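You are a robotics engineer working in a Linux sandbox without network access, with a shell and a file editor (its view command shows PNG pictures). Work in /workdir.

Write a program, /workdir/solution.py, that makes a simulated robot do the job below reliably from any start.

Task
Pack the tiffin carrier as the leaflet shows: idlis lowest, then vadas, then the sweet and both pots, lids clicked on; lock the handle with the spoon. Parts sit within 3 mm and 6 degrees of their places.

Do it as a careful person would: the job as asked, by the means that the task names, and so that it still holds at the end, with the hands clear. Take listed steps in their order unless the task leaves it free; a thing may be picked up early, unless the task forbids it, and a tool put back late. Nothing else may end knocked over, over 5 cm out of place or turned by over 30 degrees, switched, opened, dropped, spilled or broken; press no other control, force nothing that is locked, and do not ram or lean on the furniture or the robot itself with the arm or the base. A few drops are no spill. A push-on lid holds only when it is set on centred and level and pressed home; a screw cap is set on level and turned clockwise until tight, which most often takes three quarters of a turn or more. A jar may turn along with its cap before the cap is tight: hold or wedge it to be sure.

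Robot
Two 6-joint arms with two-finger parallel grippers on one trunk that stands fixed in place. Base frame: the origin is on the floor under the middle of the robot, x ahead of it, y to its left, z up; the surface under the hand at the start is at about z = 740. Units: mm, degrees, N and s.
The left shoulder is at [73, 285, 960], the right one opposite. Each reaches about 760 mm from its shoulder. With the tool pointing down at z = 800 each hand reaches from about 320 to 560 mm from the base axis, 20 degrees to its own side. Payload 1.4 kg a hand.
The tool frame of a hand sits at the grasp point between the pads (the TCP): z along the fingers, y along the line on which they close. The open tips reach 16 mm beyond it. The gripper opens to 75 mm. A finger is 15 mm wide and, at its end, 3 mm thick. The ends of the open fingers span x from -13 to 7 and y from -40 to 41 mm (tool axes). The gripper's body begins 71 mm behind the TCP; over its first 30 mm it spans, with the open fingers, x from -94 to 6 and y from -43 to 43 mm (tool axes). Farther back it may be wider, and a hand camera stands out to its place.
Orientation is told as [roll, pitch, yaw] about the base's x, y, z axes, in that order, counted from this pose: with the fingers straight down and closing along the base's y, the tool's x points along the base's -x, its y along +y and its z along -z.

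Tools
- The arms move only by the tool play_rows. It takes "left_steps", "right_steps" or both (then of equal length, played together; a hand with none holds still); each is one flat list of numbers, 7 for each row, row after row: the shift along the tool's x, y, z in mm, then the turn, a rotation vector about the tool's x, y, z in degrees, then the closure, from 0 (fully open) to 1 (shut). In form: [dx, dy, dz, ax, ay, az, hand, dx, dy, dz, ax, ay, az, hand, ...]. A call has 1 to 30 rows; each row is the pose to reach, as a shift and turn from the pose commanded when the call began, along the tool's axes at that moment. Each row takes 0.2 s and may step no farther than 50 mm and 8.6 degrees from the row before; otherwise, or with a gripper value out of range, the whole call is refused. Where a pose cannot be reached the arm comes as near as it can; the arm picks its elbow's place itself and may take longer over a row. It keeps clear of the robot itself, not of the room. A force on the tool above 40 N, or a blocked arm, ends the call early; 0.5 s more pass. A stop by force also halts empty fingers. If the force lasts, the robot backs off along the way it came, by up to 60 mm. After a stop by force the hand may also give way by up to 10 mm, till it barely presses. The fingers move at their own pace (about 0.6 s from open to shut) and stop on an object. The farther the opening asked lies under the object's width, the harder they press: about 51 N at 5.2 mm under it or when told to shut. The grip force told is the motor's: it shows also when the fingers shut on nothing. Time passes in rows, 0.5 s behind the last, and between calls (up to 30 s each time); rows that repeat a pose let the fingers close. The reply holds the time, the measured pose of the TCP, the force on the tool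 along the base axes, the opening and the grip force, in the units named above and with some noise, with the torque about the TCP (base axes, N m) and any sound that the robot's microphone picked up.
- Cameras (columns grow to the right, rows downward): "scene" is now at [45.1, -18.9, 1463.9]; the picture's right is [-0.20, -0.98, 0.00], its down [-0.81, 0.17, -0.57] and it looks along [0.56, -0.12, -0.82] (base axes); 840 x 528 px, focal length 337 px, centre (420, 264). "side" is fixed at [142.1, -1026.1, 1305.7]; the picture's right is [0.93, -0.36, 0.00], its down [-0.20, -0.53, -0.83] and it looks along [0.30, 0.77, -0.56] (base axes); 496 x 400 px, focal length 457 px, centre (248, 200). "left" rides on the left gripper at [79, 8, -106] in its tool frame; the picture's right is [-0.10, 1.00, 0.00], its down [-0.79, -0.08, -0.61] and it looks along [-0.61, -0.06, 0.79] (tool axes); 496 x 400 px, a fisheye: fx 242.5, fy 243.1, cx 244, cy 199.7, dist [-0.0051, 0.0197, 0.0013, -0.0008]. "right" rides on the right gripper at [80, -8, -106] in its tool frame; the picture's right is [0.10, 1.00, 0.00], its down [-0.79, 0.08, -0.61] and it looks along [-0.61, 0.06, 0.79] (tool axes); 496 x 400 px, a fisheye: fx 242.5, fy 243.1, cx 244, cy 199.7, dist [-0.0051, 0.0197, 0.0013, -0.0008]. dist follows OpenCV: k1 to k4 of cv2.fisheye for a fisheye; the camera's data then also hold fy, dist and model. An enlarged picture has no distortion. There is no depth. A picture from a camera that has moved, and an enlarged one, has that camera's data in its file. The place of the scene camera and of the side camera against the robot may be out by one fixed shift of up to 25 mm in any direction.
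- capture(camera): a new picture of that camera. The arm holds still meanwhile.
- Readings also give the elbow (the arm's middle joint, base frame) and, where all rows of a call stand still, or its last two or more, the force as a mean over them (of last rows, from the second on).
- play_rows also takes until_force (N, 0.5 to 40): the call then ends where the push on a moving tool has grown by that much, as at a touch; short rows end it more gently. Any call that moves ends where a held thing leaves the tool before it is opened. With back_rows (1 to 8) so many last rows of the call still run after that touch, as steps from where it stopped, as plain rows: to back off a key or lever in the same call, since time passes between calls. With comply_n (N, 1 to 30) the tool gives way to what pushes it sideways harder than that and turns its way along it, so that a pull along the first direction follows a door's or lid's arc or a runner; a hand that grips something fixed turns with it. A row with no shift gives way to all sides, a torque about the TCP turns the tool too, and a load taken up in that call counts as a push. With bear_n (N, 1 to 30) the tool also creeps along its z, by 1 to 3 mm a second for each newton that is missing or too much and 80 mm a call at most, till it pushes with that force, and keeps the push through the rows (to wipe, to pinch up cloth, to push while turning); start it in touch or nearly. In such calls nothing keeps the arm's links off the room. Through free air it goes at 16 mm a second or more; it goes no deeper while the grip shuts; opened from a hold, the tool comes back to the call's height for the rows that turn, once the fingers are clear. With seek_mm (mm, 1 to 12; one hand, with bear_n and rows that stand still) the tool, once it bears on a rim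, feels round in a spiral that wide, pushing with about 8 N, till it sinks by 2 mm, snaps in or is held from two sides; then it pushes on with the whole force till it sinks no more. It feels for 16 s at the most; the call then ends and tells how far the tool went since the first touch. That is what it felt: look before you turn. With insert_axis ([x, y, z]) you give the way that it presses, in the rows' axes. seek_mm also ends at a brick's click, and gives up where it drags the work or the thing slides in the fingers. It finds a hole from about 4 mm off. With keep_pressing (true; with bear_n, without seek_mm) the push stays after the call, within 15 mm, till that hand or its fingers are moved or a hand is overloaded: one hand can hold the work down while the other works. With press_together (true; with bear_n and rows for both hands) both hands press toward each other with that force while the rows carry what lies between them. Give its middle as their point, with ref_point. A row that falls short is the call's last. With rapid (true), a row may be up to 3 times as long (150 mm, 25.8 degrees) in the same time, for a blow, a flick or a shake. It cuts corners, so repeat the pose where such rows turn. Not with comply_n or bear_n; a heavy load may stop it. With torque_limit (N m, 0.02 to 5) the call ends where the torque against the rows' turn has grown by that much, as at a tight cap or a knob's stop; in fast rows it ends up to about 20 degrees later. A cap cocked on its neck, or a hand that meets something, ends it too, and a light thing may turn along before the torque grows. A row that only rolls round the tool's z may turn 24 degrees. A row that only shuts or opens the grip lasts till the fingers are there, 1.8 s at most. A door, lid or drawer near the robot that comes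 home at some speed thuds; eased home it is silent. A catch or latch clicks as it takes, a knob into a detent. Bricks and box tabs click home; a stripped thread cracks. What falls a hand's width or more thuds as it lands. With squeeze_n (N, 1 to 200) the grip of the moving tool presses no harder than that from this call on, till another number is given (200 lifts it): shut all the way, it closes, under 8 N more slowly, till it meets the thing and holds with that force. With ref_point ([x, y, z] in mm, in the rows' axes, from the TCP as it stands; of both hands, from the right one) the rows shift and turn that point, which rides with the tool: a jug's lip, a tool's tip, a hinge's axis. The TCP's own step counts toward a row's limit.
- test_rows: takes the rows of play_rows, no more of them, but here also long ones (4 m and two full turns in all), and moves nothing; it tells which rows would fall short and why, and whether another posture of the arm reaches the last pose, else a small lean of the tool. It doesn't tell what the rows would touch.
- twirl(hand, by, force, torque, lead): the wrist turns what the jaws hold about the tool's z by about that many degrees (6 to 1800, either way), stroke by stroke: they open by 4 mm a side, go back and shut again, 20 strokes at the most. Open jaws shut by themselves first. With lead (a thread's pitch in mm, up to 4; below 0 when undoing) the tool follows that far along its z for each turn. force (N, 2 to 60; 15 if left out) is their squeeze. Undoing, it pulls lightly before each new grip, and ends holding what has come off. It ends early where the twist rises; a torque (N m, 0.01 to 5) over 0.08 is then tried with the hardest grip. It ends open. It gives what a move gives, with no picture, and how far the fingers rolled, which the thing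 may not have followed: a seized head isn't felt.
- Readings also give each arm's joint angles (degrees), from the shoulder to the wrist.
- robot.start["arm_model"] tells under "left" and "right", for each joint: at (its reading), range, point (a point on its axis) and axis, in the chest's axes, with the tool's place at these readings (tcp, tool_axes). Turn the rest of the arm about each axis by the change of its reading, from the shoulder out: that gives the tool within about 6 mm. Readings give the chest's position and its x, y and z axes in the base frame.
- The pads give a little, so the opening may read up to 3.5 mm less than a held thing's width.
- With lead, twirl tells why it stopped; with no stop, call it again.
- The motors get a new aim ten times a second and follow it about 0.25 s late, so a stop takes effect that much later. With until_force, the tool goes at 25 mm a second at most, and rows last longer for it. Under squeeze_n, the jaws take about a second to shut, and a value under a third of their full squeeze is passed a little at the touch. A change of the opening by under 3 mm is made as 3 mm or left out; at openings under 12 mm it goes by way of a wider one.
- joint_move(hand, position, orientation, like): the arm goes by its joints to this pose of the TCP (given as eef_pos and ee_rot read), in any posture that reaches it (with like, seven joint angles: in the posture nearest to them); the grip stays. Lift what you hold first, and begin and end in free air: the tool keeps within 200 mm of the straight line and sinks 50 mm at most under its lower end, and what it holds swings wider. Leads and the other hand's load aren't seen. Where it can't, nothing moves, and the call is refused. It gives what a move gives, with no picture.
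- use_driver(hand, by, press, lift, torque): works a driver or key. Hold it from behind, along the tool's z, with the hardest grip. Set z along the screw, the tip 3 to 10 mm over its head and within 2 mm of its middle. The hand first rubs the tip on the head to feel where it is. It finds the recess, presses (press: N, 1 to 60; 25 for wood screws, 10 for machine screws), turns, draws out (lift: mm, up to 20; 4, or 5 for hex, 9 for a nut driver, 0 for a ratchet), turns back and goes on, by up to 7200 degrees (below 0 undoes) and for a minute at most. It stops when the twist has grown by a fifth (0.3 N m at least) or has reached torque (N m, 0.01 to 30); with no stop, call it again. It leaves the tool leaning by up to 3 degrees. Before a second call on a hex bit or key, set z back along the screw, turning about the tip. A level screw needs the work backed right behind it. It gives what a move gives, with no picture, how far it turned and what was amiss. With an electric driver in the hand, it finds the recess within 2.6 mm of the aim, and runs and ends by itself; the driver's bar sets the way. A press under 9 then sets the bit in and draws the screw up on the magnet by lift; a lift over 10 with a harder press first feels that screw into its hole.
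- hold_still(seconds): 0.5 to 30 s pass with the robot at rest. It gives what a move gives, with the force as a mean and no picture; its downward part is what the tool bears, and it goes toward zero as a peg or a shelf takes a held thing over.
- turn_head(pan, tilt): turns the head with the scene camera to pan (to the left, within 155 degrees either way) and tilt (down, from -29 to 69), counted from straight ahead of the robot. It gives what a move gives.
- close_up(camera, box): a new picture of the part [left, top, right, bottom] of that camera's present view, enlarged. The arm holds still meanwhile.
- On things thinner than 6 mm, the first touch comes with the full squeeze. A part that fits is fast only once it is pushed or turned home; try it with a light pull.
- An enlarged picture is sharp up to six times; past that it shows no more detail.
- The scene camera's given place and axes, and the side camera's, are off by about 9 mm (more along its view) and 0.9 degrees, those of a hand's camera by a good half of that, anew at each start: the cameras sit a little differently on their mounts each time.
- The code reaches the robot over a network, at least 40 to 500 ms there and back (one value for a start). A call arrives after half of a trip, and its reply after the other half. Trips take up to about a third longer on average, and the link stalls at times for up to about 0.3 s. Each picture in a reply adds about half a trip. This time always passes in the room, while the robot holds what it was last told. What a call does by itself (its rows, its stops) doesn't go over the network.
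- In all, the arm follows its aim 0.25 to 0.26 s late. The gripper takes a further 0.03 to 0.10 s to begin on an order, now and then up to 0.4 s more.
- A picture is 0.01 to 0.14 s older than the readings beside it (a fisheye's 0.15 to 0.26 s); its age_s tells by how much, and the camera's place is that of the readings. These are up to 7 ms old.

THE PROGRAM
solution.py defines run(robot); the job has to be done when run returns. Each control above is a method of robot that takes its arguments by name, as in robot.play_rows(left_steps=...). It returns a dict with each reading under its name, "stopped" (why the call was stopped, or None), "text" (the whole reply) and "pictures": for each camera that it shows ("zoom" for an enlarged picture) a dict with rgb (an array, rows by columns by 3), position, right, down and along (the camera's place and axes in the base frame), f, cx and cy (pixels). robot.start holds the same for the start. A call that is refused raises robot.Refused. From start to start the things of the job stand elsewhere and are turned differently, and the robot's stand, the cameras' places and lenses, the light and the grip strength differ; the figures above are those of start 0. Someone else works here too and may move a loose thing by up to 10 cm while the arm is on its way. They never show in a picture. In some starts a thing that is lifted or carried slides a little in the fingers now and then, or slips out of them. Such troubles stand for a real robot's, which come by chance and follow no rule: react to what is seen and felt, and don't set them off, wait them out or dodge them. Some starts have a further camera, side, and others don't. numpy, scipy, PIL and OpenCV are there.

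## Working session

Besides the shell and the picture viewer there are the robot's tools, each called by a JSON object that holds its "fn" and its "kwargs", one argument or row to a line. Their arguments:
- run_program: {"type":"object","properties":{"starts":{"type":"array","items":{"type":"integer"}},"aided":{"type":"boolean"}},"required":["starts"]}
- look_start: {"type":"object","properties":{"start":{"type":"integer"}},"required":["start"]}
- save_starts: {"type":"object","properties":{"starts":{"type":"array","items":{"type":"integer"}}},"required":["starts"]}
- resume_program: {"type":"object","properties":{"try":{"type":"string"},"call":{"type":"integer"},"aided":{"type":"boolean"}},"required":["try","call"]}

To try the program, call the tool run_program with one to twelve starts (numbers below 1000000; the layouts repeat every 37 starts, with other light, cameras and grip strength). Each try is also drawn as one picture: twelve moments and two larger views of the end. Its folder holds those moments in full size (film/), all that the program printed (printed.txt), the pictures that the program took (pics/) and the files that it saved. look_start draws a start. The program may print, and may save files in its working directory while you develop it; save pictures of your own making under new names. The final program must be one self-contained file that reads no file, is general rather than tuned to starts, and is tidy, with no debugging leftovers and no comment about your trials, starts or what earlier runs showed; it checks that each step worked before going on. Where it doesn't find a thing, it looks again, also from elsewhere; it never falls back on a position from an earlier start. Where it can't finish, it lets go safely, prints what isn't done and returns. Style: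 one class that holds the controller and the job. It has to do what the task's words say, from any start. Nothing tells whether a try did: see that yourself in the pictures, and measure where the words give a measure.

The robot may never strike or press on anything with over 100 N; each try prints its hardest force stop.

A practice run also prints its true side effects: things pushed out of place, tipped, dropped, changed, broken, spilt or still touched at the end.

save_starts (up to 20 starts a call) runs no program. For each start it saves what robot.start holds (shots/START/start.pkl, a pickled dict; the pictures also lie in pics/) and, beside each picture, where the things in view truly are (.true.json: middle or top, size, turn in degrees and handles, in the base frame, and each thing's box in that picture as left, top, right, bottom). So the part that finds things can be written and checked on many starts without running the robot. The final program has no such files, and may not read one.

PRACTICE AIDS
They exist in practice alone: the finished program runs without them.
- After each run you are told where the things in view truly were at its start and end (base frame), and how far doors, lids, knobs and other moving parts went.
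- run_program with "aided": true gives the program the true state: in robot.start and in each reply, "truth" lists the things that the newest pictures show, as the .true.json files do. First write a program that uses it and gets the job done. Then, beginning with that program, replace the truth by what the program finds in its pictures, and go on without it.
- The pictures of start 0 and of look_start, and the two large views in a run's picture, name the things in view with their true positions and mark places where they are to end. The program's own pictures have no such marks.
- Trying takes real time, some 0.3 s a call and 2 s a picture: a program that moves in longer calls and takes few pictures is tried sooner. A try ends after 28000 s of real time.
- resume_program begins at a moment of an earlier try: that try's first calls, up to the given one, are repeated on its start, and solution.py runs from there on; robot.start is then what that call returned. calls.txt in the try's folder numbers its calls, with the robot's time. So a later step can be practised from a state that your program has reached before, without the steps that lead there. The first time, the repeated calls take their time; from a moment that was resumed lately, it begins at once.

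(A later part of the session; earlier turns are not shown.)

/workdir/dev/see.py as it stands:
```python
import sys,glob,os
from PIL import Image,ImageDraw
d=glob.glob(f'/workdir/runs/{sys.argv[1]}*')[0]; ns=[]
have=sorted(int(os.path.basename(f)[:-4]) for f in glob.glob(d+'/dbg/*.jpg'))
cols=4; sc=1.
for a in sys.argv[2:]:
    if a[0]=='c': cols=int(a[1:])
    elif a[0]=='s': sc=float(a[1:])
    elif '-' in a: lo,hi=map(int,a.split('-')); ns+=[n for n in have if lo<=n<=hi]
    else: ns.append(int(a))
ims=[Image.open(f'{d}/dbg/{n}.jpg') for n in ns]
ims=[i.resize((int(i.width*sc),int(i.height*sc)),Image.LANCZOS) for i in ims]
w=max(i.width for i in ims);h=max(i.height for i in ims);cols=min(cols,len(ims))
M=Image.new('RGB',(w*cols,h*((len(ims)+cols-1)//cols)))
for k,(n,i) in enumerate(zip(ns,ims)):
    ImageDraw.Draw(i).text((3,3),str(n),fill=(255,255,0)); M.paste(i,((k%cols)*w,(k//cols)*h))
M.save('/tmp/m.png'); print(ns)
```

View /tmp/m.png

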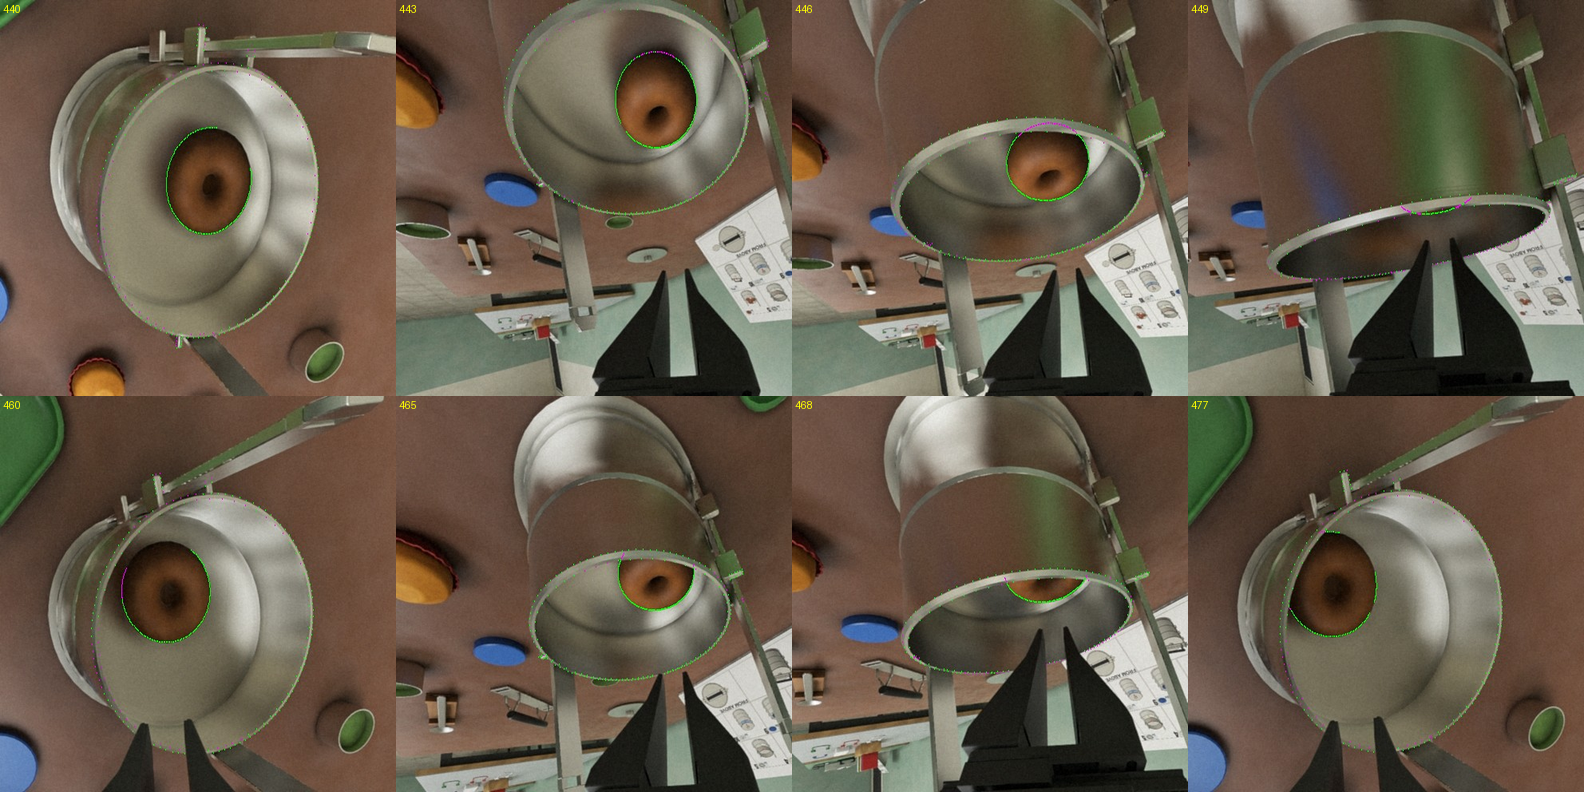

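```bash
cd /workdir; cat dev/go.py dev/debug.py; ls runs/026_start0/*.pkl runs/026_start10/*.pkl; grep -n "idli\|vada\|laddoo\|\"pot\"\|\"cap\"\|FORK" src/c_parts.py src/b_shapes.py; cat src/f_world.py | sed -n 1,124p | grep -n "def \|class "
```

```text
# usage: go.py [RUN K] [until=N] [extra=code file]
import sys,pickle,glob
a=[x for x in sys.argv[1:] if '=' not in x]; kw=dict(x.split('=') for x in sys.argv[1:] if '=' in x)
res=None
if a:
    d=glob.glob(f'/workdir/runs/{a[0]}*')[0].split('/')[-1]; res=f'{d}/ck{a[1]}.pkl'
    import re
    for l in open(f'/workdir/runs/{d}/log.txt'):
        m=re.match(r'(STEP %s .*call|END call) (\d+)'%a[1],l)
        if m: print('resume',d,'call',m.group(2)); break
ex=open('/workdir/dev/'+kw['extra']).read() if 'extra' in kw else 'extra=None'
open('/workdir/solution.py','w').write(f"exec(open('/workdir/dev/debug.py').read())\n{ex}\ndef run(robot): debug_run(robot,{res!r},{kw.get('until',99)},extra,{kw.get('tries',5)},[{kw.get('nofood','')}],[{kw.get('foodonly','')}],[{kw.get('nopots','')}])\n")
exec(open('/workdir/dev/core.py').read())
import traceback, builtins
_log=[None]
def print(*a,**k):
    if _log[0] is None: builtins.print(*a,**k)
    else: k.pop('file',None); k['flush']=True; builtins.print(*a,file=_log[0],**k)
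_TI=Trouble.__init__
def _ti(s,*a):
    _TI(s,*a)
    if _log[0] is not None: print('   TROUBLE',a[0],'@','/'.join(f.name for f in traceback.extract_stack()[-7:-1]))
Trouble.__init__=_ti
_match=match; LAST=[None,0]
def match(*a,**k):
    LAST[0]=_match(*a,**k); LAST[1]+=1; return LAST[0]
class Counter:
    """counts calls, keeps the newest truth"""
    def __init__(s,robot,n=0): s.r=robot; s.n=n; s.start=robot.start; s.Refused=robot.Refused; s.truth=robot.start.get('truth'); s.t=0; s.pics=0
    def __getattr__(s,name):
        f=getattr(s.r,name)
        def g(**k):
            s.n+=1
            r=f(**k)
            if r.get('truth'): s.truth=r['truth']
            s.t=r.get('time',s.t)
            if r.get('stopped'): print(f'   #{s.n} STOPPED {name}:',r['stopped'])
            for line in r.get('text','').split('\n'):
                if any(w in line.lower() for w in ('sound','click','thud','heard','left the','slip','slid')): print(f'   #{s.n} TEXT',line[:300])
            return r
        return g
def fmt(a,p=1): return '['+' '.join(f'{x:.{p}f}' for x in np.ravel(a))+']'
class Debug(TiffinPacker):
    def name(s,b):
        if b.kind is None: return 'fingers'
        return b.kind+str([t for t in s.things if t.kind==b.kind].index(b))
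    def picture(s,camera,*a,**k):
        lens=super().picture(camera,*a,**k); lens['n']=s.robot.n; lens['over']=np.clip(lens['rgb'].astype(float),0,255).astype(np.uint8).copy(); return lens
    def measure(s,camera,lens,body,shape,screens,*a,**k):
        LAST[0]=None; sp=np.sqrt(np.diag(s.world.spread(body,s.cameras[camera])))
        Tc=inverse(s.cameras[camera].pose)@body.pose; pr=s.world.spread(body,s.cameras[camera]); LAST[1]=0
        r=super().measure(camera,lens,body,shape,screens,*a,**k); f=r or LAST[0]
        if f is not None and body.kind:
            os.makedirs('dbg',exist_ok=True); fn=f"dbg/{lens['n']}.pkl"
            with open(fn,'ab') as fh:
                if fh.tell()==0: pickle.dump({**{k:v for k,v in lens.items() if k not in('rgb','image','over')},'png':cv2.imencode('.png',lens['rgb'])[1]},fh)
                pickle.dump(dict(kind=body.kind,T=Tc,prior=pr,screens=np.float32(screens),after=inverse(s.cameras[camera].pose)@body.pose,ok=r is not None,camera=camera),fh)
        if f is not None:
            print(f"      ~{lens['n']} {camera[0]} {s.name(body)} {'ok' if r else 'REJ'}{LAST[1]} sc {f.score:.2f} sh {f.line.share:.2f} su {f.surprise:.0f} ch {fmt(f.change)} pr {fmt(sp[:3])}")
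            if 'over' in lens:
                draw(lens['over'],f,r is not None); os.makedirs('dbg',exist_ok=True)
                Image.fromarray(lens['over']).save(f"dbg/{lens['n']}.jpg",quality=90)
        return r
    def note(s,*a):
        print(f'   #{s.robot.n} NOTE',*[fmt(x,2) if isinstance(x,np.ndarray) else (f'{x:.2f}' if isinstance(x,float) else x) for x in a],flush=True)
    def send(s,hand,aims,options,alarms=0):
        n=s.robot.n; r=super().send(hand,aims,options,alarms)
        with open('moves.pkl','ab') as f: pickle.dump(dict(n=s.robot.n,calls=s.robot.n-n,hand=hand,aims=np.array([joints_for(shifted(a,-SHOULDER[hand])) for a in aims]),read=s.arms[hand].read.copy(),cmd=joints_for(shifted(s.command[hand],-SHOULDER[hand])),ok=r and not alarms,options=options,load=s.held[hand] and s.held[hand].kind,F=s.reply[hand+'_wrist_force'],joints=s.reply.get(hand+'_joint angles'),t=s.robot.t),f)
        return r
    def reach(s,hand,T,*a,**k):
        n=s.robot.n; m0=s.miss(hand,T); r=super().reach(hand,T,*a,**k)
        if s.robot.n>n: print(f'      #{s.robot.n} reach {hand} {m0:.1f}>{r:.1f} in {s.robot.n-n} off {fmt((T-s.arms[hand].pose)[:3,3])} lead {fmt(s.lead[hand])} F {fmt(s.reply[hand+"_wrist_force"])}')
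        return r
    def set_gap(s,hand,gap,**o):
        super().set_gap(hand,gap,**o); print(f"      #{s.robot.n} gap {hand} {gap:.0f} {o} -> {s.arms[hand].gap} F {s.reply[hand+'_finger_force']}")
    def take(s,thing,way):
        P=to_polar(way.grip); print(f"  #{s.robot.n} TAKE {s.name(thing)} {way.hand} tilt {P[4]:.0f} side {P[5]:.0f} room {way.take_room:.0f}/{way.put_room:.0f} at {fmt(thing.position,0)}",flush=True)
        r=super().take(thing,way); print(f"  #{s.robot.n} taken {r}"+(f" in hand off {fmt(to_vector(inverse(inverse(way.grip))@thing.local))}" if r else ''),flush=True); return r
    def travel(s,hand,goal,**k):
        n=s.robot.n; super().travel(hand,goal,**k); print(f"      #{s.robot.n} travel {hand} to {fmt(to_polar(shifted(goal,-SHOULDER[hand])),0)} miss {s.miss(hand,goal):.1f}")
    def report(s,rel=True):
        T=s.robot.truth or []
        f=[t for t in T if t['name']=='tiffin frame']
        for t in s.things:
            c=[x for x in T if KIND.get(x['name'])==t.kind]
            mid=moved(t.pose,[0,0,t.shape.height/2]); d=''
            if c:
                x=min(c,key=lambda x:np.linalg.norm(np.array(x['centre'])-mid)); e=mid-np.array(x['centre'])
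                if np.linalg.norm(e)<60: d=fmt(e)+(f" yaw {wrap(heading(t.pose[:,0])-x['yaw'],min(t.shape.period,180)):.1f}" if t.shape.period else '')
            print('     ',s.name(t),fmt(t.position),f'{heading(t.pose[:,0]):.0f}',d)
        for h in HANDS: print('     ',h,'offsets',fmt(s.arms[h].errors[:6]),'shoulder',fmt(to_vector(s.arms[h].parent.local)-np.r_[SHOULDER[h],0,0,0]),'cam',fmt(to_vector(inverse(s.mounts[h])@s.cameras[h].local)))
    def in_frame(s):
        T=s.robot.truth or []; f=[t for t in T if t['name']=='tiffin frame']
        if not f: return
        yaw=heading(s.frame.pose[:,0]); yaw+=wrap(f[0]['yaw']-yaw,180)
        F=inverse(pose(np.r_[f[0]['centre'][:2],TABLE],yaw=yaw))
        print('   TRUE in frame:',' '.join(f"{KIND.get(t['name'],t['name'])}{fmt(moved(F,t['centre']))}y{wrap(t['yaw']-yaw,180):.0f}t{t['tilt']:.0f}" for t in T if np.linalg.norm(moved(F,t['centre'])[:2])<70))
    def recover(s):
        s.nrec=getattr(s,'nrec',0)+1; print(f'  #{s.robot.n} RECOVER {s.nrec}'); pickle.dump((s.robot.n,-1,s),open(f'ckrec{s.nrec}.pkl','wb')); s.in_frame(); super().recover()
    def __getstate__(s):
        return {k:v for k,v in s.__dict__.items() if k not in ('robot','fields')}
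def _body_state(s): return {k:v for k,v in s.__dict__.items() if k!='shape'}
def _body_set(s,d): s.__dict__.update(d); s.shape=SHAPES.get(s.kind)
Body.__getstate__=_body_state; Body.__setstate__=_body_set
import types
_mod=types.ModuleType('tiffin_dev'); sys.modules['tiffin_dev']=_mod
for _c in (Body,Arm,Estimate,PlanView,Debug): _c.__module__='tiffin_dev'; setattr(_mod,_c.__name__,_c)
def load(path,robot=None):
    n,k,J=pickle.load(open(path,'rb')); J.fields=DistanceField(FINGER,1.5),DistanceField(PALM+CAMERA_ARM,3.0)
    for a in ('frame_place','current','fallen','confirmed'): J.__dict__.setdefault(a,None)
    for a in ('bare_lead','grips'): J.__dict__.setdefault(a,{})
    J.__dict__.setdefault('push_error',np.zeros(3))
    if robot is not None: J.robot=Counter(robot,n)
    return k,J
def debug_run(robot,resume=None,until=99,extra=None,tries=5,nofood=(),foodonly=(),nopots=()):
    Debug.TRIES=tries; me=int(os.getcwd().split('start')[-1].split('_')[0])
    if me in foodonly: until=11
    _log[0]=open('log.txt','w')
    first,J=(0,Debug(Counter(robot))) if resume is None else load('/workdir/runs/'+resume,robot)
    t0=time.time()
    try:
        for k,(name,step) in enumerate(J.steps()):
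            if k<first or (me in nofood and k in (4,5,6,8,9,10)) or (me in nopots and k in (4,5,6,8,9,10,12,13,14,15,16)): continue
            pickle.dump((J.robot.n,k,J),open(f'ck{k}.pkl','wb'))
            if k>=until: break
            print(f'STEP {k} {name} call {J.robot.n} t {J.robot.t:.0f} real {time.time()-t0:.0f} cpu {time.process_time():.0f}',flush=True)
            if not J.attempt(name,step): raise RuntimeError('gave up at '+name)
            if k<2: J.report()
            else: J.in_frame()
        print(f'END call {J.robot.n} t {J.robot.t:.0f} real {time.time()-t0:.0f}')
        if extra: extra(J)
    except Exception as e:
        print(traceback.format_exc()); builtins.print('FAILED',repr(e)); pickle.dump((J.robot.n,-1,J),open('ckfail.pkl','wb'))
runs/026_start0/ck0.pkl
runs/026_start0/ck1.pkl
runs/026_start0/ck2.pkl
runs/026_start0/ck3.pkl
runs/026_start0/ck4.pkl
runs/026_start0/ck5.pkl
runs/026_start0/ck6.pkl
runs/026_start0/ck7.pkl
runs/026_start0/ck8.pkl
runs/026_start0/ckfail.pkl
runs/026_start0/ckrec1.pkl
runs/026_start0/ckrec2.pkl
runs/026_start0/moves.pkl
runs/026_start10/ck0.pkl
runs/026_start10/ck1.pkl
runs/026_start10/ck11.pkl
runs/026_start10/ck12.pkl
runs/026_start10/ck13.pkl
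runs/026_start10/ck14.pkl
runs/026_start10/ck15.pkl
runs/026_start10/ck2.pkl
runs/026_start10/ck3.pkl
runs/026_start10/ck7.pkl
runs/026_start10/ckfail.pkl
runs/026_start10/ckrec1.pkl
runs/026_start10/ckrec2.pkl
runs/026_start10/moves.pkl
src/c_parts.py:119:    "idli": cake_shape(23.8, 23, 0.54, "steel", BRIGHT, 0.85), "vada": cake_shape(23.8, 21, 0.48, "fried", BROWN, 0.5),
src/c_parts.py:124:    "pot": part([lathe([(20, 0), (20, 28)], 16)], marked("chutney", 26, circle(16, 0)), count=2,
src/c_parts.py:128:    "cap": part([lathe([(22, 0), (22, 9)], 16)], marked("blue", 8, circle(21, 0)), count=2,
src/c_parts.py:132:    "laddoo": part([lathe([(19, 3), (19, 27)], 16)], marked("orange", 26, circle(16, 0)),
src/b_shapes.py:140:FORK_GAP = 13.0  # the opening with which two fingertips push a round thing
src/b_shapes.py:141:FORK = np.array([(skin_of(FINGER[0], 1.2) + [0, FORK_GAP / 2, 0]) * side for side in (1, MIRROR)])
5:class Body:
9:    def __init__(self, local, parent=None, kind=None):
14:    def pose(self):
18:    def position(self):
21:    def motions(self):
24:    def correct(self, change):
28:class Arm(Body):
35:    def __init__(self, shoulder):
40:    def offsets(self):
43:    def motions(self):
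47:    def correct(self, change=0.0):
52:class Estimate:
55:    def __init__(self):
58:    def add(self, body, sigmas):
65:    def loosen(self, body, sigmas):
68:    def jacobian(self, body, against):
77:    def spread(self, body, against):
81:    def update(self, body, against, change, information):
90:    def constrain(self, body, against, local, sigmas):
97:    def transform(self, slots, rows):
101:    def put(self, body, local, sigmas, parent=None):
107:    def rename(self, body, symmetry):
112:    def attach(self, body, parent):
117:    def move_arm(self, arm, read):
```

```bash
cd /workdir; sed -n 44,143p src/c_parts.py; sed -n 50,124p src/f_world.py; grep -n "RECOVER" runs/026_start0/log.txt runs/026_start10/log.txt; W=200 dev/lg 026_start7 15 16 | grep -v " press \[" | head -50
```

```text
def pinched(height, pad, play, side=0):
    """How a round thing is held: at a height, by a point of the pads give or take, and how far askew at most."""
    return SimpleNamespace(play=play, side=side,
                           grip=lambda tilt, askew, off: grip(height * UP, (pad[0] + off, pad[1]), 0, tilt, askew))


def frame_shape():
    inner, outer, half, head, shoulder = UPRIGHT_X - 1.35, UPRIGHT_X + 1.35, 8.6, 4.9, 179.4
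    upright = np.vstack([box((inner, outer), (-half, half), (8, shoulder)), box((inner, outer), (-head, head), (UPRIGHT_TOP,))])
    top = [face(rectangle(inner, outer, -head, head, UPRIGHT_TOP), skip=[0, 2], weight=3)]
    for sign, x in ((-1, inner), (1, outer)):
        slope = [[inner, sign * head, UPRIGHT_TOP], [outer, sign * head, UPRIGHT_TOP],
                 [outer, sign * half, shoulder], [inner, sign * half, shoulder]]
        eye = [[x, -5.1, 170.7], [x, 5.1, 170.7], [x, 5.1, 177.1], [x, -5.1, 177.1]]
        top += [face(slope, EITHER, unit([0, sign * (UPRIGHT_TOP - shoulder), half - head]), skip=[0, 2], weight=2),
                face(eye, EITHER, np.array([sign, 0, 0]), weight=2)]
    return part(both_ends([upright]) + [lathe([(62, 0), (62, 2)], 20)], marked("steel", 4, circle(61, 0)), period=180,
                edges=[face(circle(62.6, 3.6))] + both_ends(top), bodies=[(b, EITHER, 0.4) for b in both_ends([upright])],
                skin=np.vstack([skin_of(b) for b in both_ends([upright])] + [circle(62.6, 4, 60)]),
                grips=[grip(np.array([UPRIGHT_X, 0, 165]), (-3, 2), yaw, tilt)
                       for yaw in (90, -90, 0, 180) for tilt in (0, 15, 30, 42, 54)],
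                width=17, least_gap=-1, opening=42)


def tin_shape():
    lugs = both_ends([box((57, 67), (y - 1.5, y + 1.5), (30, 43)) for y in (-11.35, 11.35)])
    tops = both_ends([face(rectangle(60, 67.2, y - 1.6, y + 1.6, 43), skip=[3], weight=2) for y in (-11.35, 11.35)])
    rings = [circle(56.7, z, 110 if z > 50 else 60) for z in (TIN_HEIGHT, 45, 38, 30, 22, 15, 8)]
    return part(wall(56.5, 57, 0, 50) + [lathe([(56, 0), (56, TIN_FLOOR - 1.5)], 20)], marked("steel", TIN_HEIGHT, circle(56, 0)),
                count=3, period=180, edges=tops + [face(circle(55.6, 51.7, 60), hole=True, weight=0.6)],
                bodies=[(lathe([(57.75, 49.6), (57.45, TIN_HEIGHT)]), BRIGHT, 1)], off_tone=0.35,
                skin=np.vstack(rings + [skin_of(lug, 6) for lug in lugs]),
                grips=[grip(57 * along(at) + TIN_HEIGHT * UP, (-8, -7), at + way, tilt)
                       for at in (40, 55, 70, 80, 90, 100, 110, 125, 140) for way in (90, -90)
                       for tilt in (0, 12, 22, 32, 42, 52, 60)],
                width=3, least_gap=-1, opening=26)


def handle_shape():
    bar = lathe([(6.1, -45.7), (7.1, -44.2), (7.1, 44.2), (6.1, 45.7)], 16)[:, ::-1] + 42 * UP
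    slot = face(rectangle(UPRIGHT_X - 2.5, UPRIGHT_X + 2.5, -9.4, 9.4, 4.6), hole=True, weight=2)
    return part([box((-69, 69), (-13.7, 13.7), (0, 3)), lathe([(7, -46), (7, 46)], 12)[:, ::-1] + 42 * UP],
                marked("black", 42, rectangle(-44, 44, -6, 6, 0), yaws=range(0, 180, 5)), period=180,
                edges=[face(rectangle(-69.1, 69.1, -13.8, 13.8, 4.6))] + both_ends([slot]), bodies=[(bar, DARK, 0.7)],
                grips=[grip(42 * UP, (-2, 5), 0, tilt, side) for tilt in (0, 10, 20, 30, 40) for side in (0, -15, 15)],
                width=14, opening=40)


def spoon_shape():
    stem = np.array([[SPOON_NECK, -4.1], [91, -4.1], [SPOON_TIP, -2], [SPOON_TIP, 2], [91, 4.1], [SPOON_NECK, 4.1]])
    bowl = np.vstack([circle(15 * np.cos(a), 5.9 + 1.7 * np.sin(a), 32, (-74.8, 0), 22 / 15) for a in (-0.8, 0, 0.8)])
    return part([box((SPOON_NECK, SPOON_TIP), (-4, 4), (3, 5)), np.vstack([circle(14, z, 16, (-75, 0), 1.5) for z in (2, 5)])],
                marked("steel", 16, np.c_[stem, np.zeros(6)], circle(14, 0, 16, (-75, 0), 1.5), yaws=range(0, 360, 5)),
                period=360,
                edges=[face(np.c_[stem, np.full(6, 5.4)], skip=[5])], bodies=[(bowl, BRIGHT, 0.7)],
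                grips=[grip(np.array([-25, 0, 3.5]), (1, 13), yaw, tilt) for yaw in (0, 180) for tilt in (0, 10, 20, 30)],
                width=8, opening=30)


def cake_shape(radius, height, shoulder, colour, tone, off_tone):
    return part([lathe([(radius - 3, 3), (radius - 3, height - 4)], 16)], marked(colour, height / 2, circle(radius - 3, 0)),
                count=3, bodies=[(lathe(cushion(radius, height, shoulder)), tone, 1)],
                skin=lathe(cushion(radius, height, shoulder)[4::2], 32),
                pinch=pinched(11, (1.5, 12.5), 1.5, 8), width=47.2, opening=64, squeeze=SOFT, growth=0.4, off_tone=off_tone)


def leaflet_shape():
    sheet = np.vstack([box((0, 8), (-215, 215), (0,)), box((150, 200), (-215, 215), (0, 265))])
    foot = marked("steel", 0, rectangle(0, 50, -213, 213, 0), yaws=range(-60, 61, 4),
                  ignored=[rectangle(40, 90, -250, 250, 0)], inland=60)
    return part([sheet], foot, period=360, skin=skin_of(sheet, 14))


SHAPES = {
    "frame": frame_shape(), "tin": tin_shape(), "handle": handle_shape(), "spoon": spoon_shape(),
    "idli": cake_shape(23.8, 23, 0.54, "steel", BRIGHT, 0.85), "vada": cake_shape(23.8, 21, 0.48, "fried", BROWN, 0.5),
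    "lid": part([lathe([(57, 0), (57, 6)], 20), lathe([(10, 6), (10, 23)], 12)], marked("steel", 8, circle(57, 0)),
                edges=[face(circle(58.3, 7.5)), face(circle(11.1, 23.7, 16), EITHER)],
                skin=np.vstack([circle(r, 7.5, int(r * 1.4)) for r in (58, 45, 32, 20)] + [lathe([(11, 15), (11, 24)], 16)]),
                pinch=pinched(16.5, (1, 11), 0), width=22, opening=48),
    "pot": part([lathe([(20, 0), (20, 28)], 16)], marked("chutney", 26, circle(16, 0)), count=2,
                edges=[face(circle(21.3, 29.9)), face(circle(20, 29.9), GREY, hole=True)], growth=0.2, off_tone=0.7,
                bodies=[(lathe([(20.2, 0), (21, 1), (21, 28)]), EITHER, 0.6)], skin=lathe([(21, 10), (21, 20), (21, 30)], 32),
                pinch=pinched(23, (0, 10), 4.5), width=42, opening=60, squeeze=12),
    "cap": part([lathe([(22, 0), (22, 9)], 16)], marked("blue", 8, circle(21, 0)), count=2,
                bodies=[(lathe([(23.7, 0), (23.7, 9.7), (22.9, 10.5)]), BLUE, 1)],
                skin=np.vstack([lathe([(23.3, 1), (23.3, 10)], 32), circle(12, 10, 12)]),
                pinch=pinched(5.5, (1.5, 13), 3), width=46, opening=64, squeeze=8),
    "laddoo": part([lathe([(19, 3), (19, 27)], 16)], marked("orange", 26, circle(16, 0)),
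                   bodies=[(lathe([(19.5, 14.5), (19.9, 19), (19.2, 25.5), (14.7, 30.5), (8, 35.5)]), YELLOW, 1),
                           (lathe([(17.5, 0), (23, 15.5)]), RED, 0.7)], off_tone=0.9,
                   skin=lathe([(21, 6), (23.5, 16), (19.5, 25), (10, 35)], 32),
                   pinch=pinched(16, (1, 10.5), 2.5), width=46.8, opening=64, squeeze=SOFT),
    "tray": part([box((-88, 88), (-130, 130), (0, 2))], marked("green", 8, rectangle(-86, 86, -128, 128, 0), yaws=range(0, 180, 5)),
                 period=180,
                 skin=np.vstack([skin_of(box(xs, ys, (10, 11)), 8) for xs, ys in (
                     ((-88, -84), (-130, 130)), ((84, 88), (-130, 130)), ((-88, 88), (-130, -126)), ((-88, 88), (126, 130)))])),
    "rest": part([box((-62, 62), (-17, 17), (0, 5))], None, count=0),
    "leaflet": leaflet_shape(),
}


class Estimate:
    """One Kalman filter over the arms' errors, the cameras' mounts and the poses of all things."""

    def __init__(self):
        self.bodies, self.covariance = [], np.zeros((0, 0))

    def add(self, body, sigmas):
        body.slots = slice(len(self.covariance), len(self.covariance) + body.size)
        self.covariance = np.pad(self.covariance, (0, body.size))
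        self.bodies.append(body)
        self.loosen(body, sigmas)
        return body

    def loosen(self, body, sigmas):
        self.covariance[body.slots, body.slots] += np.diag(np.square(sigmas, dtype=float))

    def jacobian(self, body, against):
        """How the state moves a body against another one, in the first body's axes."""
        J = np.zeros((6, len(self.covariance)))
        for link, sign in ((body, 1), (against, -1)):
            while link is not None:
                J[:, link.slots] += sign * link.motions()
                link = link.parent
        return twists(inverse(body.pose)) @ J

    def spread(self, body, against):
        J = self.jacobian(body, against)
        return J @ self.covariance @ J.T + 1e-6 * np.eye(6)

    def update(self, body, against, change, information):
        """Takes in that the body's pose against the other is best changed so, by this much evidence."""
        link, spread = self.covariance @ self.jacobian(body, against).T, self.spread(body, against)
        step = link @ np.linalg.solve(spread, change)
        self.covariance -= link @ np.linalg.solve(np.eye(6) + information @ spread, information) @ link.T
        self.covariance = (self.covariance + self.covariance.T) / 2
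        for each in self.bodies:
            each.correct(step[each.slots])

    def constrain(self, body, against, local, sigmas):
        """Takes in that the body has about this pose against the other."""
        information, spread = np.diag(1 / np.square(sigmas, dtype=float)), self.spread(body, against)
        miss = to_vector(inverse(body.pose) @ (local if against is None else against.pose @ local))
        self.update(body, against, np.linalg.solve(np.eye(6) + spread @ information, spread @ information @ miss),
                    information)

    def transform(self, slots, rows):
        self.covariance[slots] = rows @ self.covariance
        self.covariance[:, slots] = self.covariance @ rows.T

    def put(self, body, local, sigmas, parent=None):
        """Forgets what was known of the body and starts anew from this pose."""
        self.covariance[body.slots] = self.covariance[:, body.slots] = 0
        body.local, body.parent = local, parent
        self.loosen(body, sigmas)

    def rename(self, body, symmetry):
        """Counts a symmetric body's pose from other axes."""
        self.transform(body.slots, twists(inverse(symmetry)) @ np.eye(len(self.covariance))[body.slots])
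        body.local = body.local @ symmetry

    def attach(self, body, parent):
        """From now on the body moves with this parent."""
        self.transform(body.slots, self.jacobian(body, parent))
        body.local, body.parent = body.pose if parent is None else inverse(parent.pose) @ body.pose, parent

    def move_arm(self, arm, read):
        """New joint readings: the farther the joints went, the more their passing errors change."""
        keep = np.exp(-np.abs(read - arm.read).sum() / arm.PLAY_RANGE - np.abs(read - arm.read) / arm.PLAY_STROKE)
        keep = np.r_[np.ones(6), keep]
        self.transform(arm.slots, np.eye(len(self.covariance))[arm.slots] * keep[:, None])
        self.loosen(arm, np.r_[np.zeros(6), arm.PLAY] * np.sqrt(1 - keep ** 2))
        arm.read, arm.errors = read, arm.errors * keep
        arm.correct()
runs/026_start0/log.txt:574:  #477 RECOVER 1
runs/026_start0/log.txt:597:  #506 RECOVER 2
runs/026_start10/log.txt:674:  #535 RECOVER 1
runs/026_start10/log.txt:701:  #567 RECOVER 2
== 026_start7
STEP 15 the first pot's lid call 340 t 750 real 1003 cpu 108
#340 TAKE cap1 right tilt 32 side 0 room 27/5 at [292 -350 740]
#350 taken True [-0.1 -0.0 0.5 0.0 -0.4 -0.0]
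TROUBLE the cap does not go to its place @cap_pot/set_in/insert
#363 RECOVER 1
TRUE in frame: tin[-1.8 1.3 30.0]y0t0 tin[-1.4 0.4 76.0]y0t0 tin[-0.0 0.0 122.0]y0t0 pot[25.2 -14.6 117.0]y64t0 pot[-26.7 -13.7 117.0]y-27t0 laddoo[1.8 31.9 120.0]y25t0
#389 TAKE cap1 right tilt 32 side 0 room 22/5 at [523 -98 740]
#399 taken True [-1.0 -0.1 0.2 -0.2 -0.6 -0.2]
#413 seat [0.12 -0.01 -0.27]
#417 cap on pot [0.47 -0.47 24.23 -1.88 -0.25 -9.92]
#433 TEXT heard: snap
#443 cap on pot [-0.28 -1.79 23.05 -2.04 -0.50 -9.96]
#443 TAKE cap1 right tilt 38 side 0 room 4/5 at [377 -108 865]
#453 taken True [-2.5 0.1 -1.5 0.3 0.1 -0.0]
#468 seat [0.69 -1.77 0.19]
#472 cap on pot [-0.32 0.01 23.93 -1.54 0.35 -10.41]
#498 cap on pot [0.03 -1.08 22.49 -2.17 -0.33 -10.22]
#498 TAKE cap1 right tilt 38 side 0 room 5/5 at [377 -106 864]
#507 taken True [-0.7 -0.1 -0.8 -0.0 -0.1 -0.0]
#521 seat [-0.28 -1.14 -1.31]
#525 cap on pot [-0.14 -0.47 23.43 -1.63 -0.19 -10.17]
#551 cap on pot [-0.03 -1.78 23.01 -2.03 -0.34 -10.22]
TROUBLE a pot's lid does not click on @cap_pot
#551 RECOVER 2
TRUE in frame: tin[-0.9 -0.5 30.0]y-1t0 tin[-0.9 -0.5 76.0]y0t0 tin[-1.3 -1.8 122.0]y0t0 pot[27.7 -19.0 117.0]y64t0 pot[-29.0 -13.8 117.0]y-38t0 laddoo[11.6 22.4 120.0]y24t0
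#570 TAKE cap1 right tilt 38 side 0 room 4/5 at [377 -108 865]
#581 taken True [-0.8 -0.0 -1.5 0.1 -0.0 -0.0]
#594 seat [-0.15 -1.00 -1.77]
#598 cap on pot [0.01 -0.54 23.13 -1.68 -0.18 -10.08]
#624 cap on pot [-0.12 -1.60 22.75 -1.98 -0.42 -10.11]
#624 TAKE cap1 right tilt 38 side 0 room 4/5 at [378 -106 864]
#634 taken True [-1.3 0.1 -2.2 0.3 0.1 0.1]
#646 seat [0.04 -1.00 -1.24]
#650 cap on pot [0.23 -0.14 23.25 -1.78 -0.05 -10.30]
#676 cap on pot [0.20 -1.59 23.03 -2.14 -0.23 -10.36]
#676 TAKE cap1 right tilt 38 side 0 room 4/5 at [378 -105 865]
#686 taken True [-1.7 0.0 -0.4 0.1 -0.1 0.1]
#701 seat [-0.15 -1.15 -0.02]
#705 cap on pot [0.17 0.37 23.78 -1.81 -0.05 -10.15]
#731 cap on pot [0.40 -1.20 22.61 -2.44 -0.34 -9.93]
TROUBLE a pot's lid does not click on @cap_pot
```

```bash
cd /workdir; awk '/^STEP 15/,/RECOVER 1/' runs/026_start7/log.txt | cut -c1-200; awk '/#413 NOTE/,/#444/' runs/026_start7/log.txt | cut -c1-200;  python dev/see.py 026_start7 350-363 417 443 s0.8 c4
```

```text
STEP 15 the first pot's lid call 340 t 750 real 1003 cpu 108
  #340 TAKE cap1 right tilt 32 side 0 room 27/5 at [292 -350 740]
      #341 gap right 64 {} -> 63.6 F 0.2
      #343 travel right to [-11 233 -174 -39 32 0] miss 0.5
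      ~344 r cap1 ok1 sc 0.89 sh 1.00 su 4 ch [-1.7 -1.6 -0.9 -0.3 0.2 -0.1] pr [1.4 1.5 0.9]
      #345 reach right 5.8>1.4 in 1 off [0.8 0.4 1.6] lead [-0.6 0.2 -0.8 -0.1 -0.1 -0.1] F [0.1 0.2 0.9]
      ~346 r cap1 ok1 sc 0.83 sh 1.00 su 7 ch [0.2 -0.8 0.3 -0.1 -0.1 -0.1] pr [0.7 0.6 0.5]
      #347 reach right 11.4>0.4 in 1 off [-0.3 -0.1 0.3] lead [-0.7 0.2 -0.7 -0.1 -0.0 -0.0] F [0.5 0.4 -0.6]
      #348 gap right 0 {'squeeze_n': 8} -> 47.3 F 9.7
      ~350 r cap1 ok1 sc 0.80 sh 1.00 su 1 ch [-0.7 -0.0 -0.1 0.1 -0.5 -0.2] pr [1.5 0.8 1.0]
  #350 taken True in hand off [-0.1 -0.0 0.5 0.0 -0.4 -0.0]
      #352 travel right to [30 365 -45 53 32 0] miss 29.8
      ~353 r tin0 ok1 sc 0.71 sh 0.83 su 2 ch [-1.8 -1.5 0.1 -0.1 0.1 0.3] pr [1.7 1.8 1.1]
      ~353 r cap1 ok1 sc 0.84 sh 1.00 su 0 ch [-0.1 0.0 0.1 0.0 -0.1 0.1] pr [1.0 0.1 0.5]
      ~353 r pot0 ok1 sc 0.85 sh 0.91 su 2 ch [-0.1 0.4 0.1 -0.0 0.0 0.1] pr [0.3 0.3 0.3]
      ~353 r pot1 ok1 sc 0.86 sh 0.81 su 0 ch [-0.0 0.0 0.1 0.0 -0.0 -0.0] pr [0.2 0.3 0.4]
      ~353 r laddoo0 ok2 sc 0.69 sh 0.62 su 1 ch [0.6 0.7 0.0 0.0 -0.0 0.5] pr [0.2 0.3 0.3]
      ~355 r tin0 ok1 sc 0.72 sh 0.68 su 0 ch [-0.2 0.2 0.0 -0.0 0.0 -0.0] pr [1.0 0.9 0.7]
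      ~355 r cap1 ok1 sc 0.82 sh 1.00 su 0 ch [0.1 0.1 0.0 -0.0 -0.2 0.0] pr [0.9 0.3 0.5]
      ~355 r pot0 ok1 sc 0.67 sh 0.95 su 1 ch [-0.0 0.1 -0.1 -0.0 0.0 -0.0] pr [0.3 0.2 0.3]
      ~355 r pot1 ok1 sc 0.75 sh 0.61 su 0 ch [-0.0 0.0 0.0 0.0 -0.0 0.0] pr [0.2 0.2 0.3]
      ~355 r laddoo0 ok2 sc 0.57 sh 0.72 su 1 ch [0.0 -0.1 0.0 0.0 -0.0 -0.1] pr [0.2 0.3 0.3]
      #356 reach right 2.8>0.5 in 1 off [0.2 -0.0 0.7] lead [-0.6 0.1 -0.2 -0.1 -0.1 -0.1] F [-1.3 -0.3 0.5]
      ~358 r tin0 ok1 sc 0.68 sh 0.57 su 10 ch [0.6 1.2 -0.3 0.0 -0.0 -0.2] pr [0.6 0.6 0.5]
      ~358 r cap1 ok1 sc 0.78 sh 1.00 su 1 ch [-0.0 -0.0 0.0 -0.0 -0.4 -0.1] pr [0.9 0.3 0.5]
      ~358 r pot0 ok1 sc 0.65 sh 0.60 su 0 ch [-0.0 0.1 -0.0 0.0 0.0 0.0] pr [0.3 0.2 0.2]
      ~358 r pot1 ok1 sc 0.71 sh 0.60 su 0 ch [-0.0 -0.0 -0.0 0.0 -0.0 -0.0] pr [0.2 0.2 0.2]
      ~358 r laddoo0 ok2 sc 0.62 sh 0.56 su 0 ch [0.0 -0.1 0.0 0.0 -0.0 -0.3] pr [0.1 0.3 0.3]
      #360 reach right 3.6>0.7 in 2 off [0.1 -0.5 -0.7] lead [0.3 0.2 -0.2 0.1 -0.1 -0.1] F [-0.2 -0.1 -0.5]
      ~361 r tin0 ok1 sc 0.68 sh 0.57 su 7 ch [-0.8 -0.4 0.4 -0.0 0.1 0.1] pr [0.4 0.4 0.4]
      ~361 r cap1 ok2 sc 0.74 sh 1.00 su 9 ch [1.5 -0.2 -0.0 -1.8 -11.9 1.0] pr [0.9 0.3 0.5]
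      ~361 r pot0 ok1 sc 0.64 sh 0.55 su 1 ch [-0.0 0.1 -0.0 0.0 0.0 0.0] pr [0.3 0.2 0.2]
      ~361 r pot1 ok1 sc 0.79 sh 0.60 su 0 ch [-0.0 0.0 -0.0 0.0 0.0 -0.1] pr [0.2 0.2 0.2]
      ~361 r laddoo0 ok2 sc 0.58 sh 0.65 su 0 ch [-0.0 -0.0 0.0 0.0 -0.0 -0.2] pr [0.1 0.3 0.3]
      ~363 r cap1 ok1 sc 0.76 sh 1.00 su 0 ch [-0.5 -0.1 0.3 -0.1 0.2 0.1] pr [2.6 2.1 2.4]
   TROUBLE the cap does not go to its place @ run/debug_run/attempt/cap_pot/set_in/insert
the first pot's lid: the cap does not go to its place
  #363 RECOVER 1
   #413 NOTE seat [0.12 -0.01 -0.27]
      #414 gap right 52 {} -> 52.1 F 0.1
      #416 travel right to [32 375 -10 24 17 -12] miss 0.9
      ~417 r tin0 ok1 sc 0.74 sh 0.87 su 2 ch [-1.9 -0.9 0.8 0.0 0.2 -0.1] pr [1.9 1.8 1.0]
      ~417 r cap1 ok1 sc 0.82 sh 0.97 su 1 ch [0.6 -0.3 -0.4 -1.7 -0.5 0.1] pr [2.0 1.9 2.1]
      ~417 r pot0 REJ2 sc 0.34 sh 0.44 su 3 ch [4.2 0.6 0.0 -0.0 -0.0 1.6] pr [1.0 1.0 0.3]
      ~417 r pot1 ok1 sc 0.86 sh 0.95 su 1 ch [0.2 -0.3 0.0 -0.0 0.0 0.0] pr [1.0 1.0 0.3]
      ~417 r laddoo0 ok1 sc 0.64 sh 0.76 su 0 ch [-0.3 -0.3 -0.0 0.0 -0.0 -0.2] pr [1.0 1.1 0.3]
   #417 NOTE cap on pot [0.47 -0.47 24.23 -1.88 -0.25 -9.92]
      #418 gap right 0 {'squeeze_n': 30} -> 0.0 F 8.0
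      #420 travel right to [31 369 -30 -106 0 0] miss 2.4
      ~421 r tin0 ok1 sc 0.77 sh 0.73 su 2 ch [1.9 -0.9 -0.5 -0.1 -0.2 -0.2] pr [1.6 1.5 1.0]
      ~421 r cap1 ok1 sc 0.80 sh 0.68 su 0 ch [0.3 -0.1 -0.5 0.0 -0.3 -0.0] pr [0.7 0.6 1.5]
      #422 reach right 21.7>0.5 in 1 off [0.4 0.1 -0.4] lead [0.1 0.2 -0.4 0.0 -0.1 -0.1] F [1.3 0.3 0.6]
   #423 NOTE press [0.63 1.18 2.73] [0.00 0.00 -1.00] [-0.55 0.00 1.10]
   #424 NOTE press [0.13 0.97 0.02] [-0.38 0.00 -4.50] [0.45 -0.10 2.90]
   #425 NOTE press [0.43 0.86 -0.28] [-0.07 -0.07 -8.00] [1.35 -0.40 3.60]
   #426 NOTE press [0.93 0.27 -0.56] [0.88 -0.35 -11.50] [0.55 -1.10 4.10]
   #427 NOTE press [1.33 0.17 -0.83] [1.26 -1.12 -15.00] [-0.05 -1.10 8.20]
   #428 NOTE press [1.14 0.48 -1.09] [1.22 -1.89 -18.50] [-0.35 -1.00 10.10]
   #429 NOTE press [1.42 0.36 -1.30] [0.98 -2.59 -22.00] [-1.05 -1.60 12.60]
   #430 NOTE press [1.32 0.76 -1.58] [0.24 -3.71 -25.50] [-0.05 -1.10 12.90]
   #431 NOTE press [1.19 0.85 -1.79] [0.21 -4.48 -29.00] [-1.75 -1.90 13.20]
   #432 NOTE press [1.17 0.64 -1.98] [-1.02 -5.81 -32.50] [-1.65 -1.60 14.50]
   #433 TEXT heard: snap
   #433 NOTE press [1.27 0.63 -3.37] [-2.17 -6.93 -36.00] [-0.75 -3.20 15.50]
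   #434 NOTE press [1.56 -0.07 -3.42] [-2.70 -9.17 -39.50] [-2.25 -2.50 17.30]
   #435 NOTE press [1.52 -0.18 -3.55] [-4.27 -10.92 -43.00] [-1.85 -2.30 20.10]
   #436 NOTE press [1.51 -0.09 -3.82] [-5.57 -12.53 -46.50] [-1.45 -3.70 19.20]
   #437 NOTE press [1.93 -0.19 -4.15] [-6.58 -15.12 -50.00] [-2.65 -2.90 21.90]
   #438 NOTE press [1.78 -0.31 -4.38] [-8.44 -17.15 -53.50] [-2.45 -3.70 23.80]
      #442 travel right to [28 364 -27 -0 8 -0] miss 1.8
      ~443 r tin0 ok1 sc 0.68 sh 0.89 su 2 ch [-2.9 0.2 0.1 0.1 0.2 0.1] pr [1.9 1.9 1.0]
      ~443 r cap1 ok1 sc 0.81 sh 0.89 su 1 ch [-0.8 -1.4 -0.8 -0.2 0.0 -0.0] pr [1.4 1.4 3.0]
      ~443 r pot0 REJ2 sc 0.40 sh 0.44 su 3 ch [-0.5 0.4 0.0 0.0 -0.0 -1.5] pr [1.4 1.4 0.3]
      ~443 r pot1 ok1 sc 0.85 sh 0.96 su 2 ch [-1.2 0.1 0.0 -0.0 0.0 0.0] pr [1.0 1.0 0.3]
      ~443 r laddoo0 ok2 sc 0.65 sh 0.83 su 2 ch [-2.7 -2.8 -0.0 0.0 0.0 -0.0] pr [1.0 1.1 0.3]
   #443 NOTE cap on pot [-0.28 -1.79 23.05 -2.04 -0.50 -9.96]
  #443 TAKE cap1 right tilt 38 side 0 room 4/5 at [377 -108 865]
      #444 gap right 53 {} -> 53.0 F 0.1
[350, 353, 355, 358, 361, 363, 417, 443]
```

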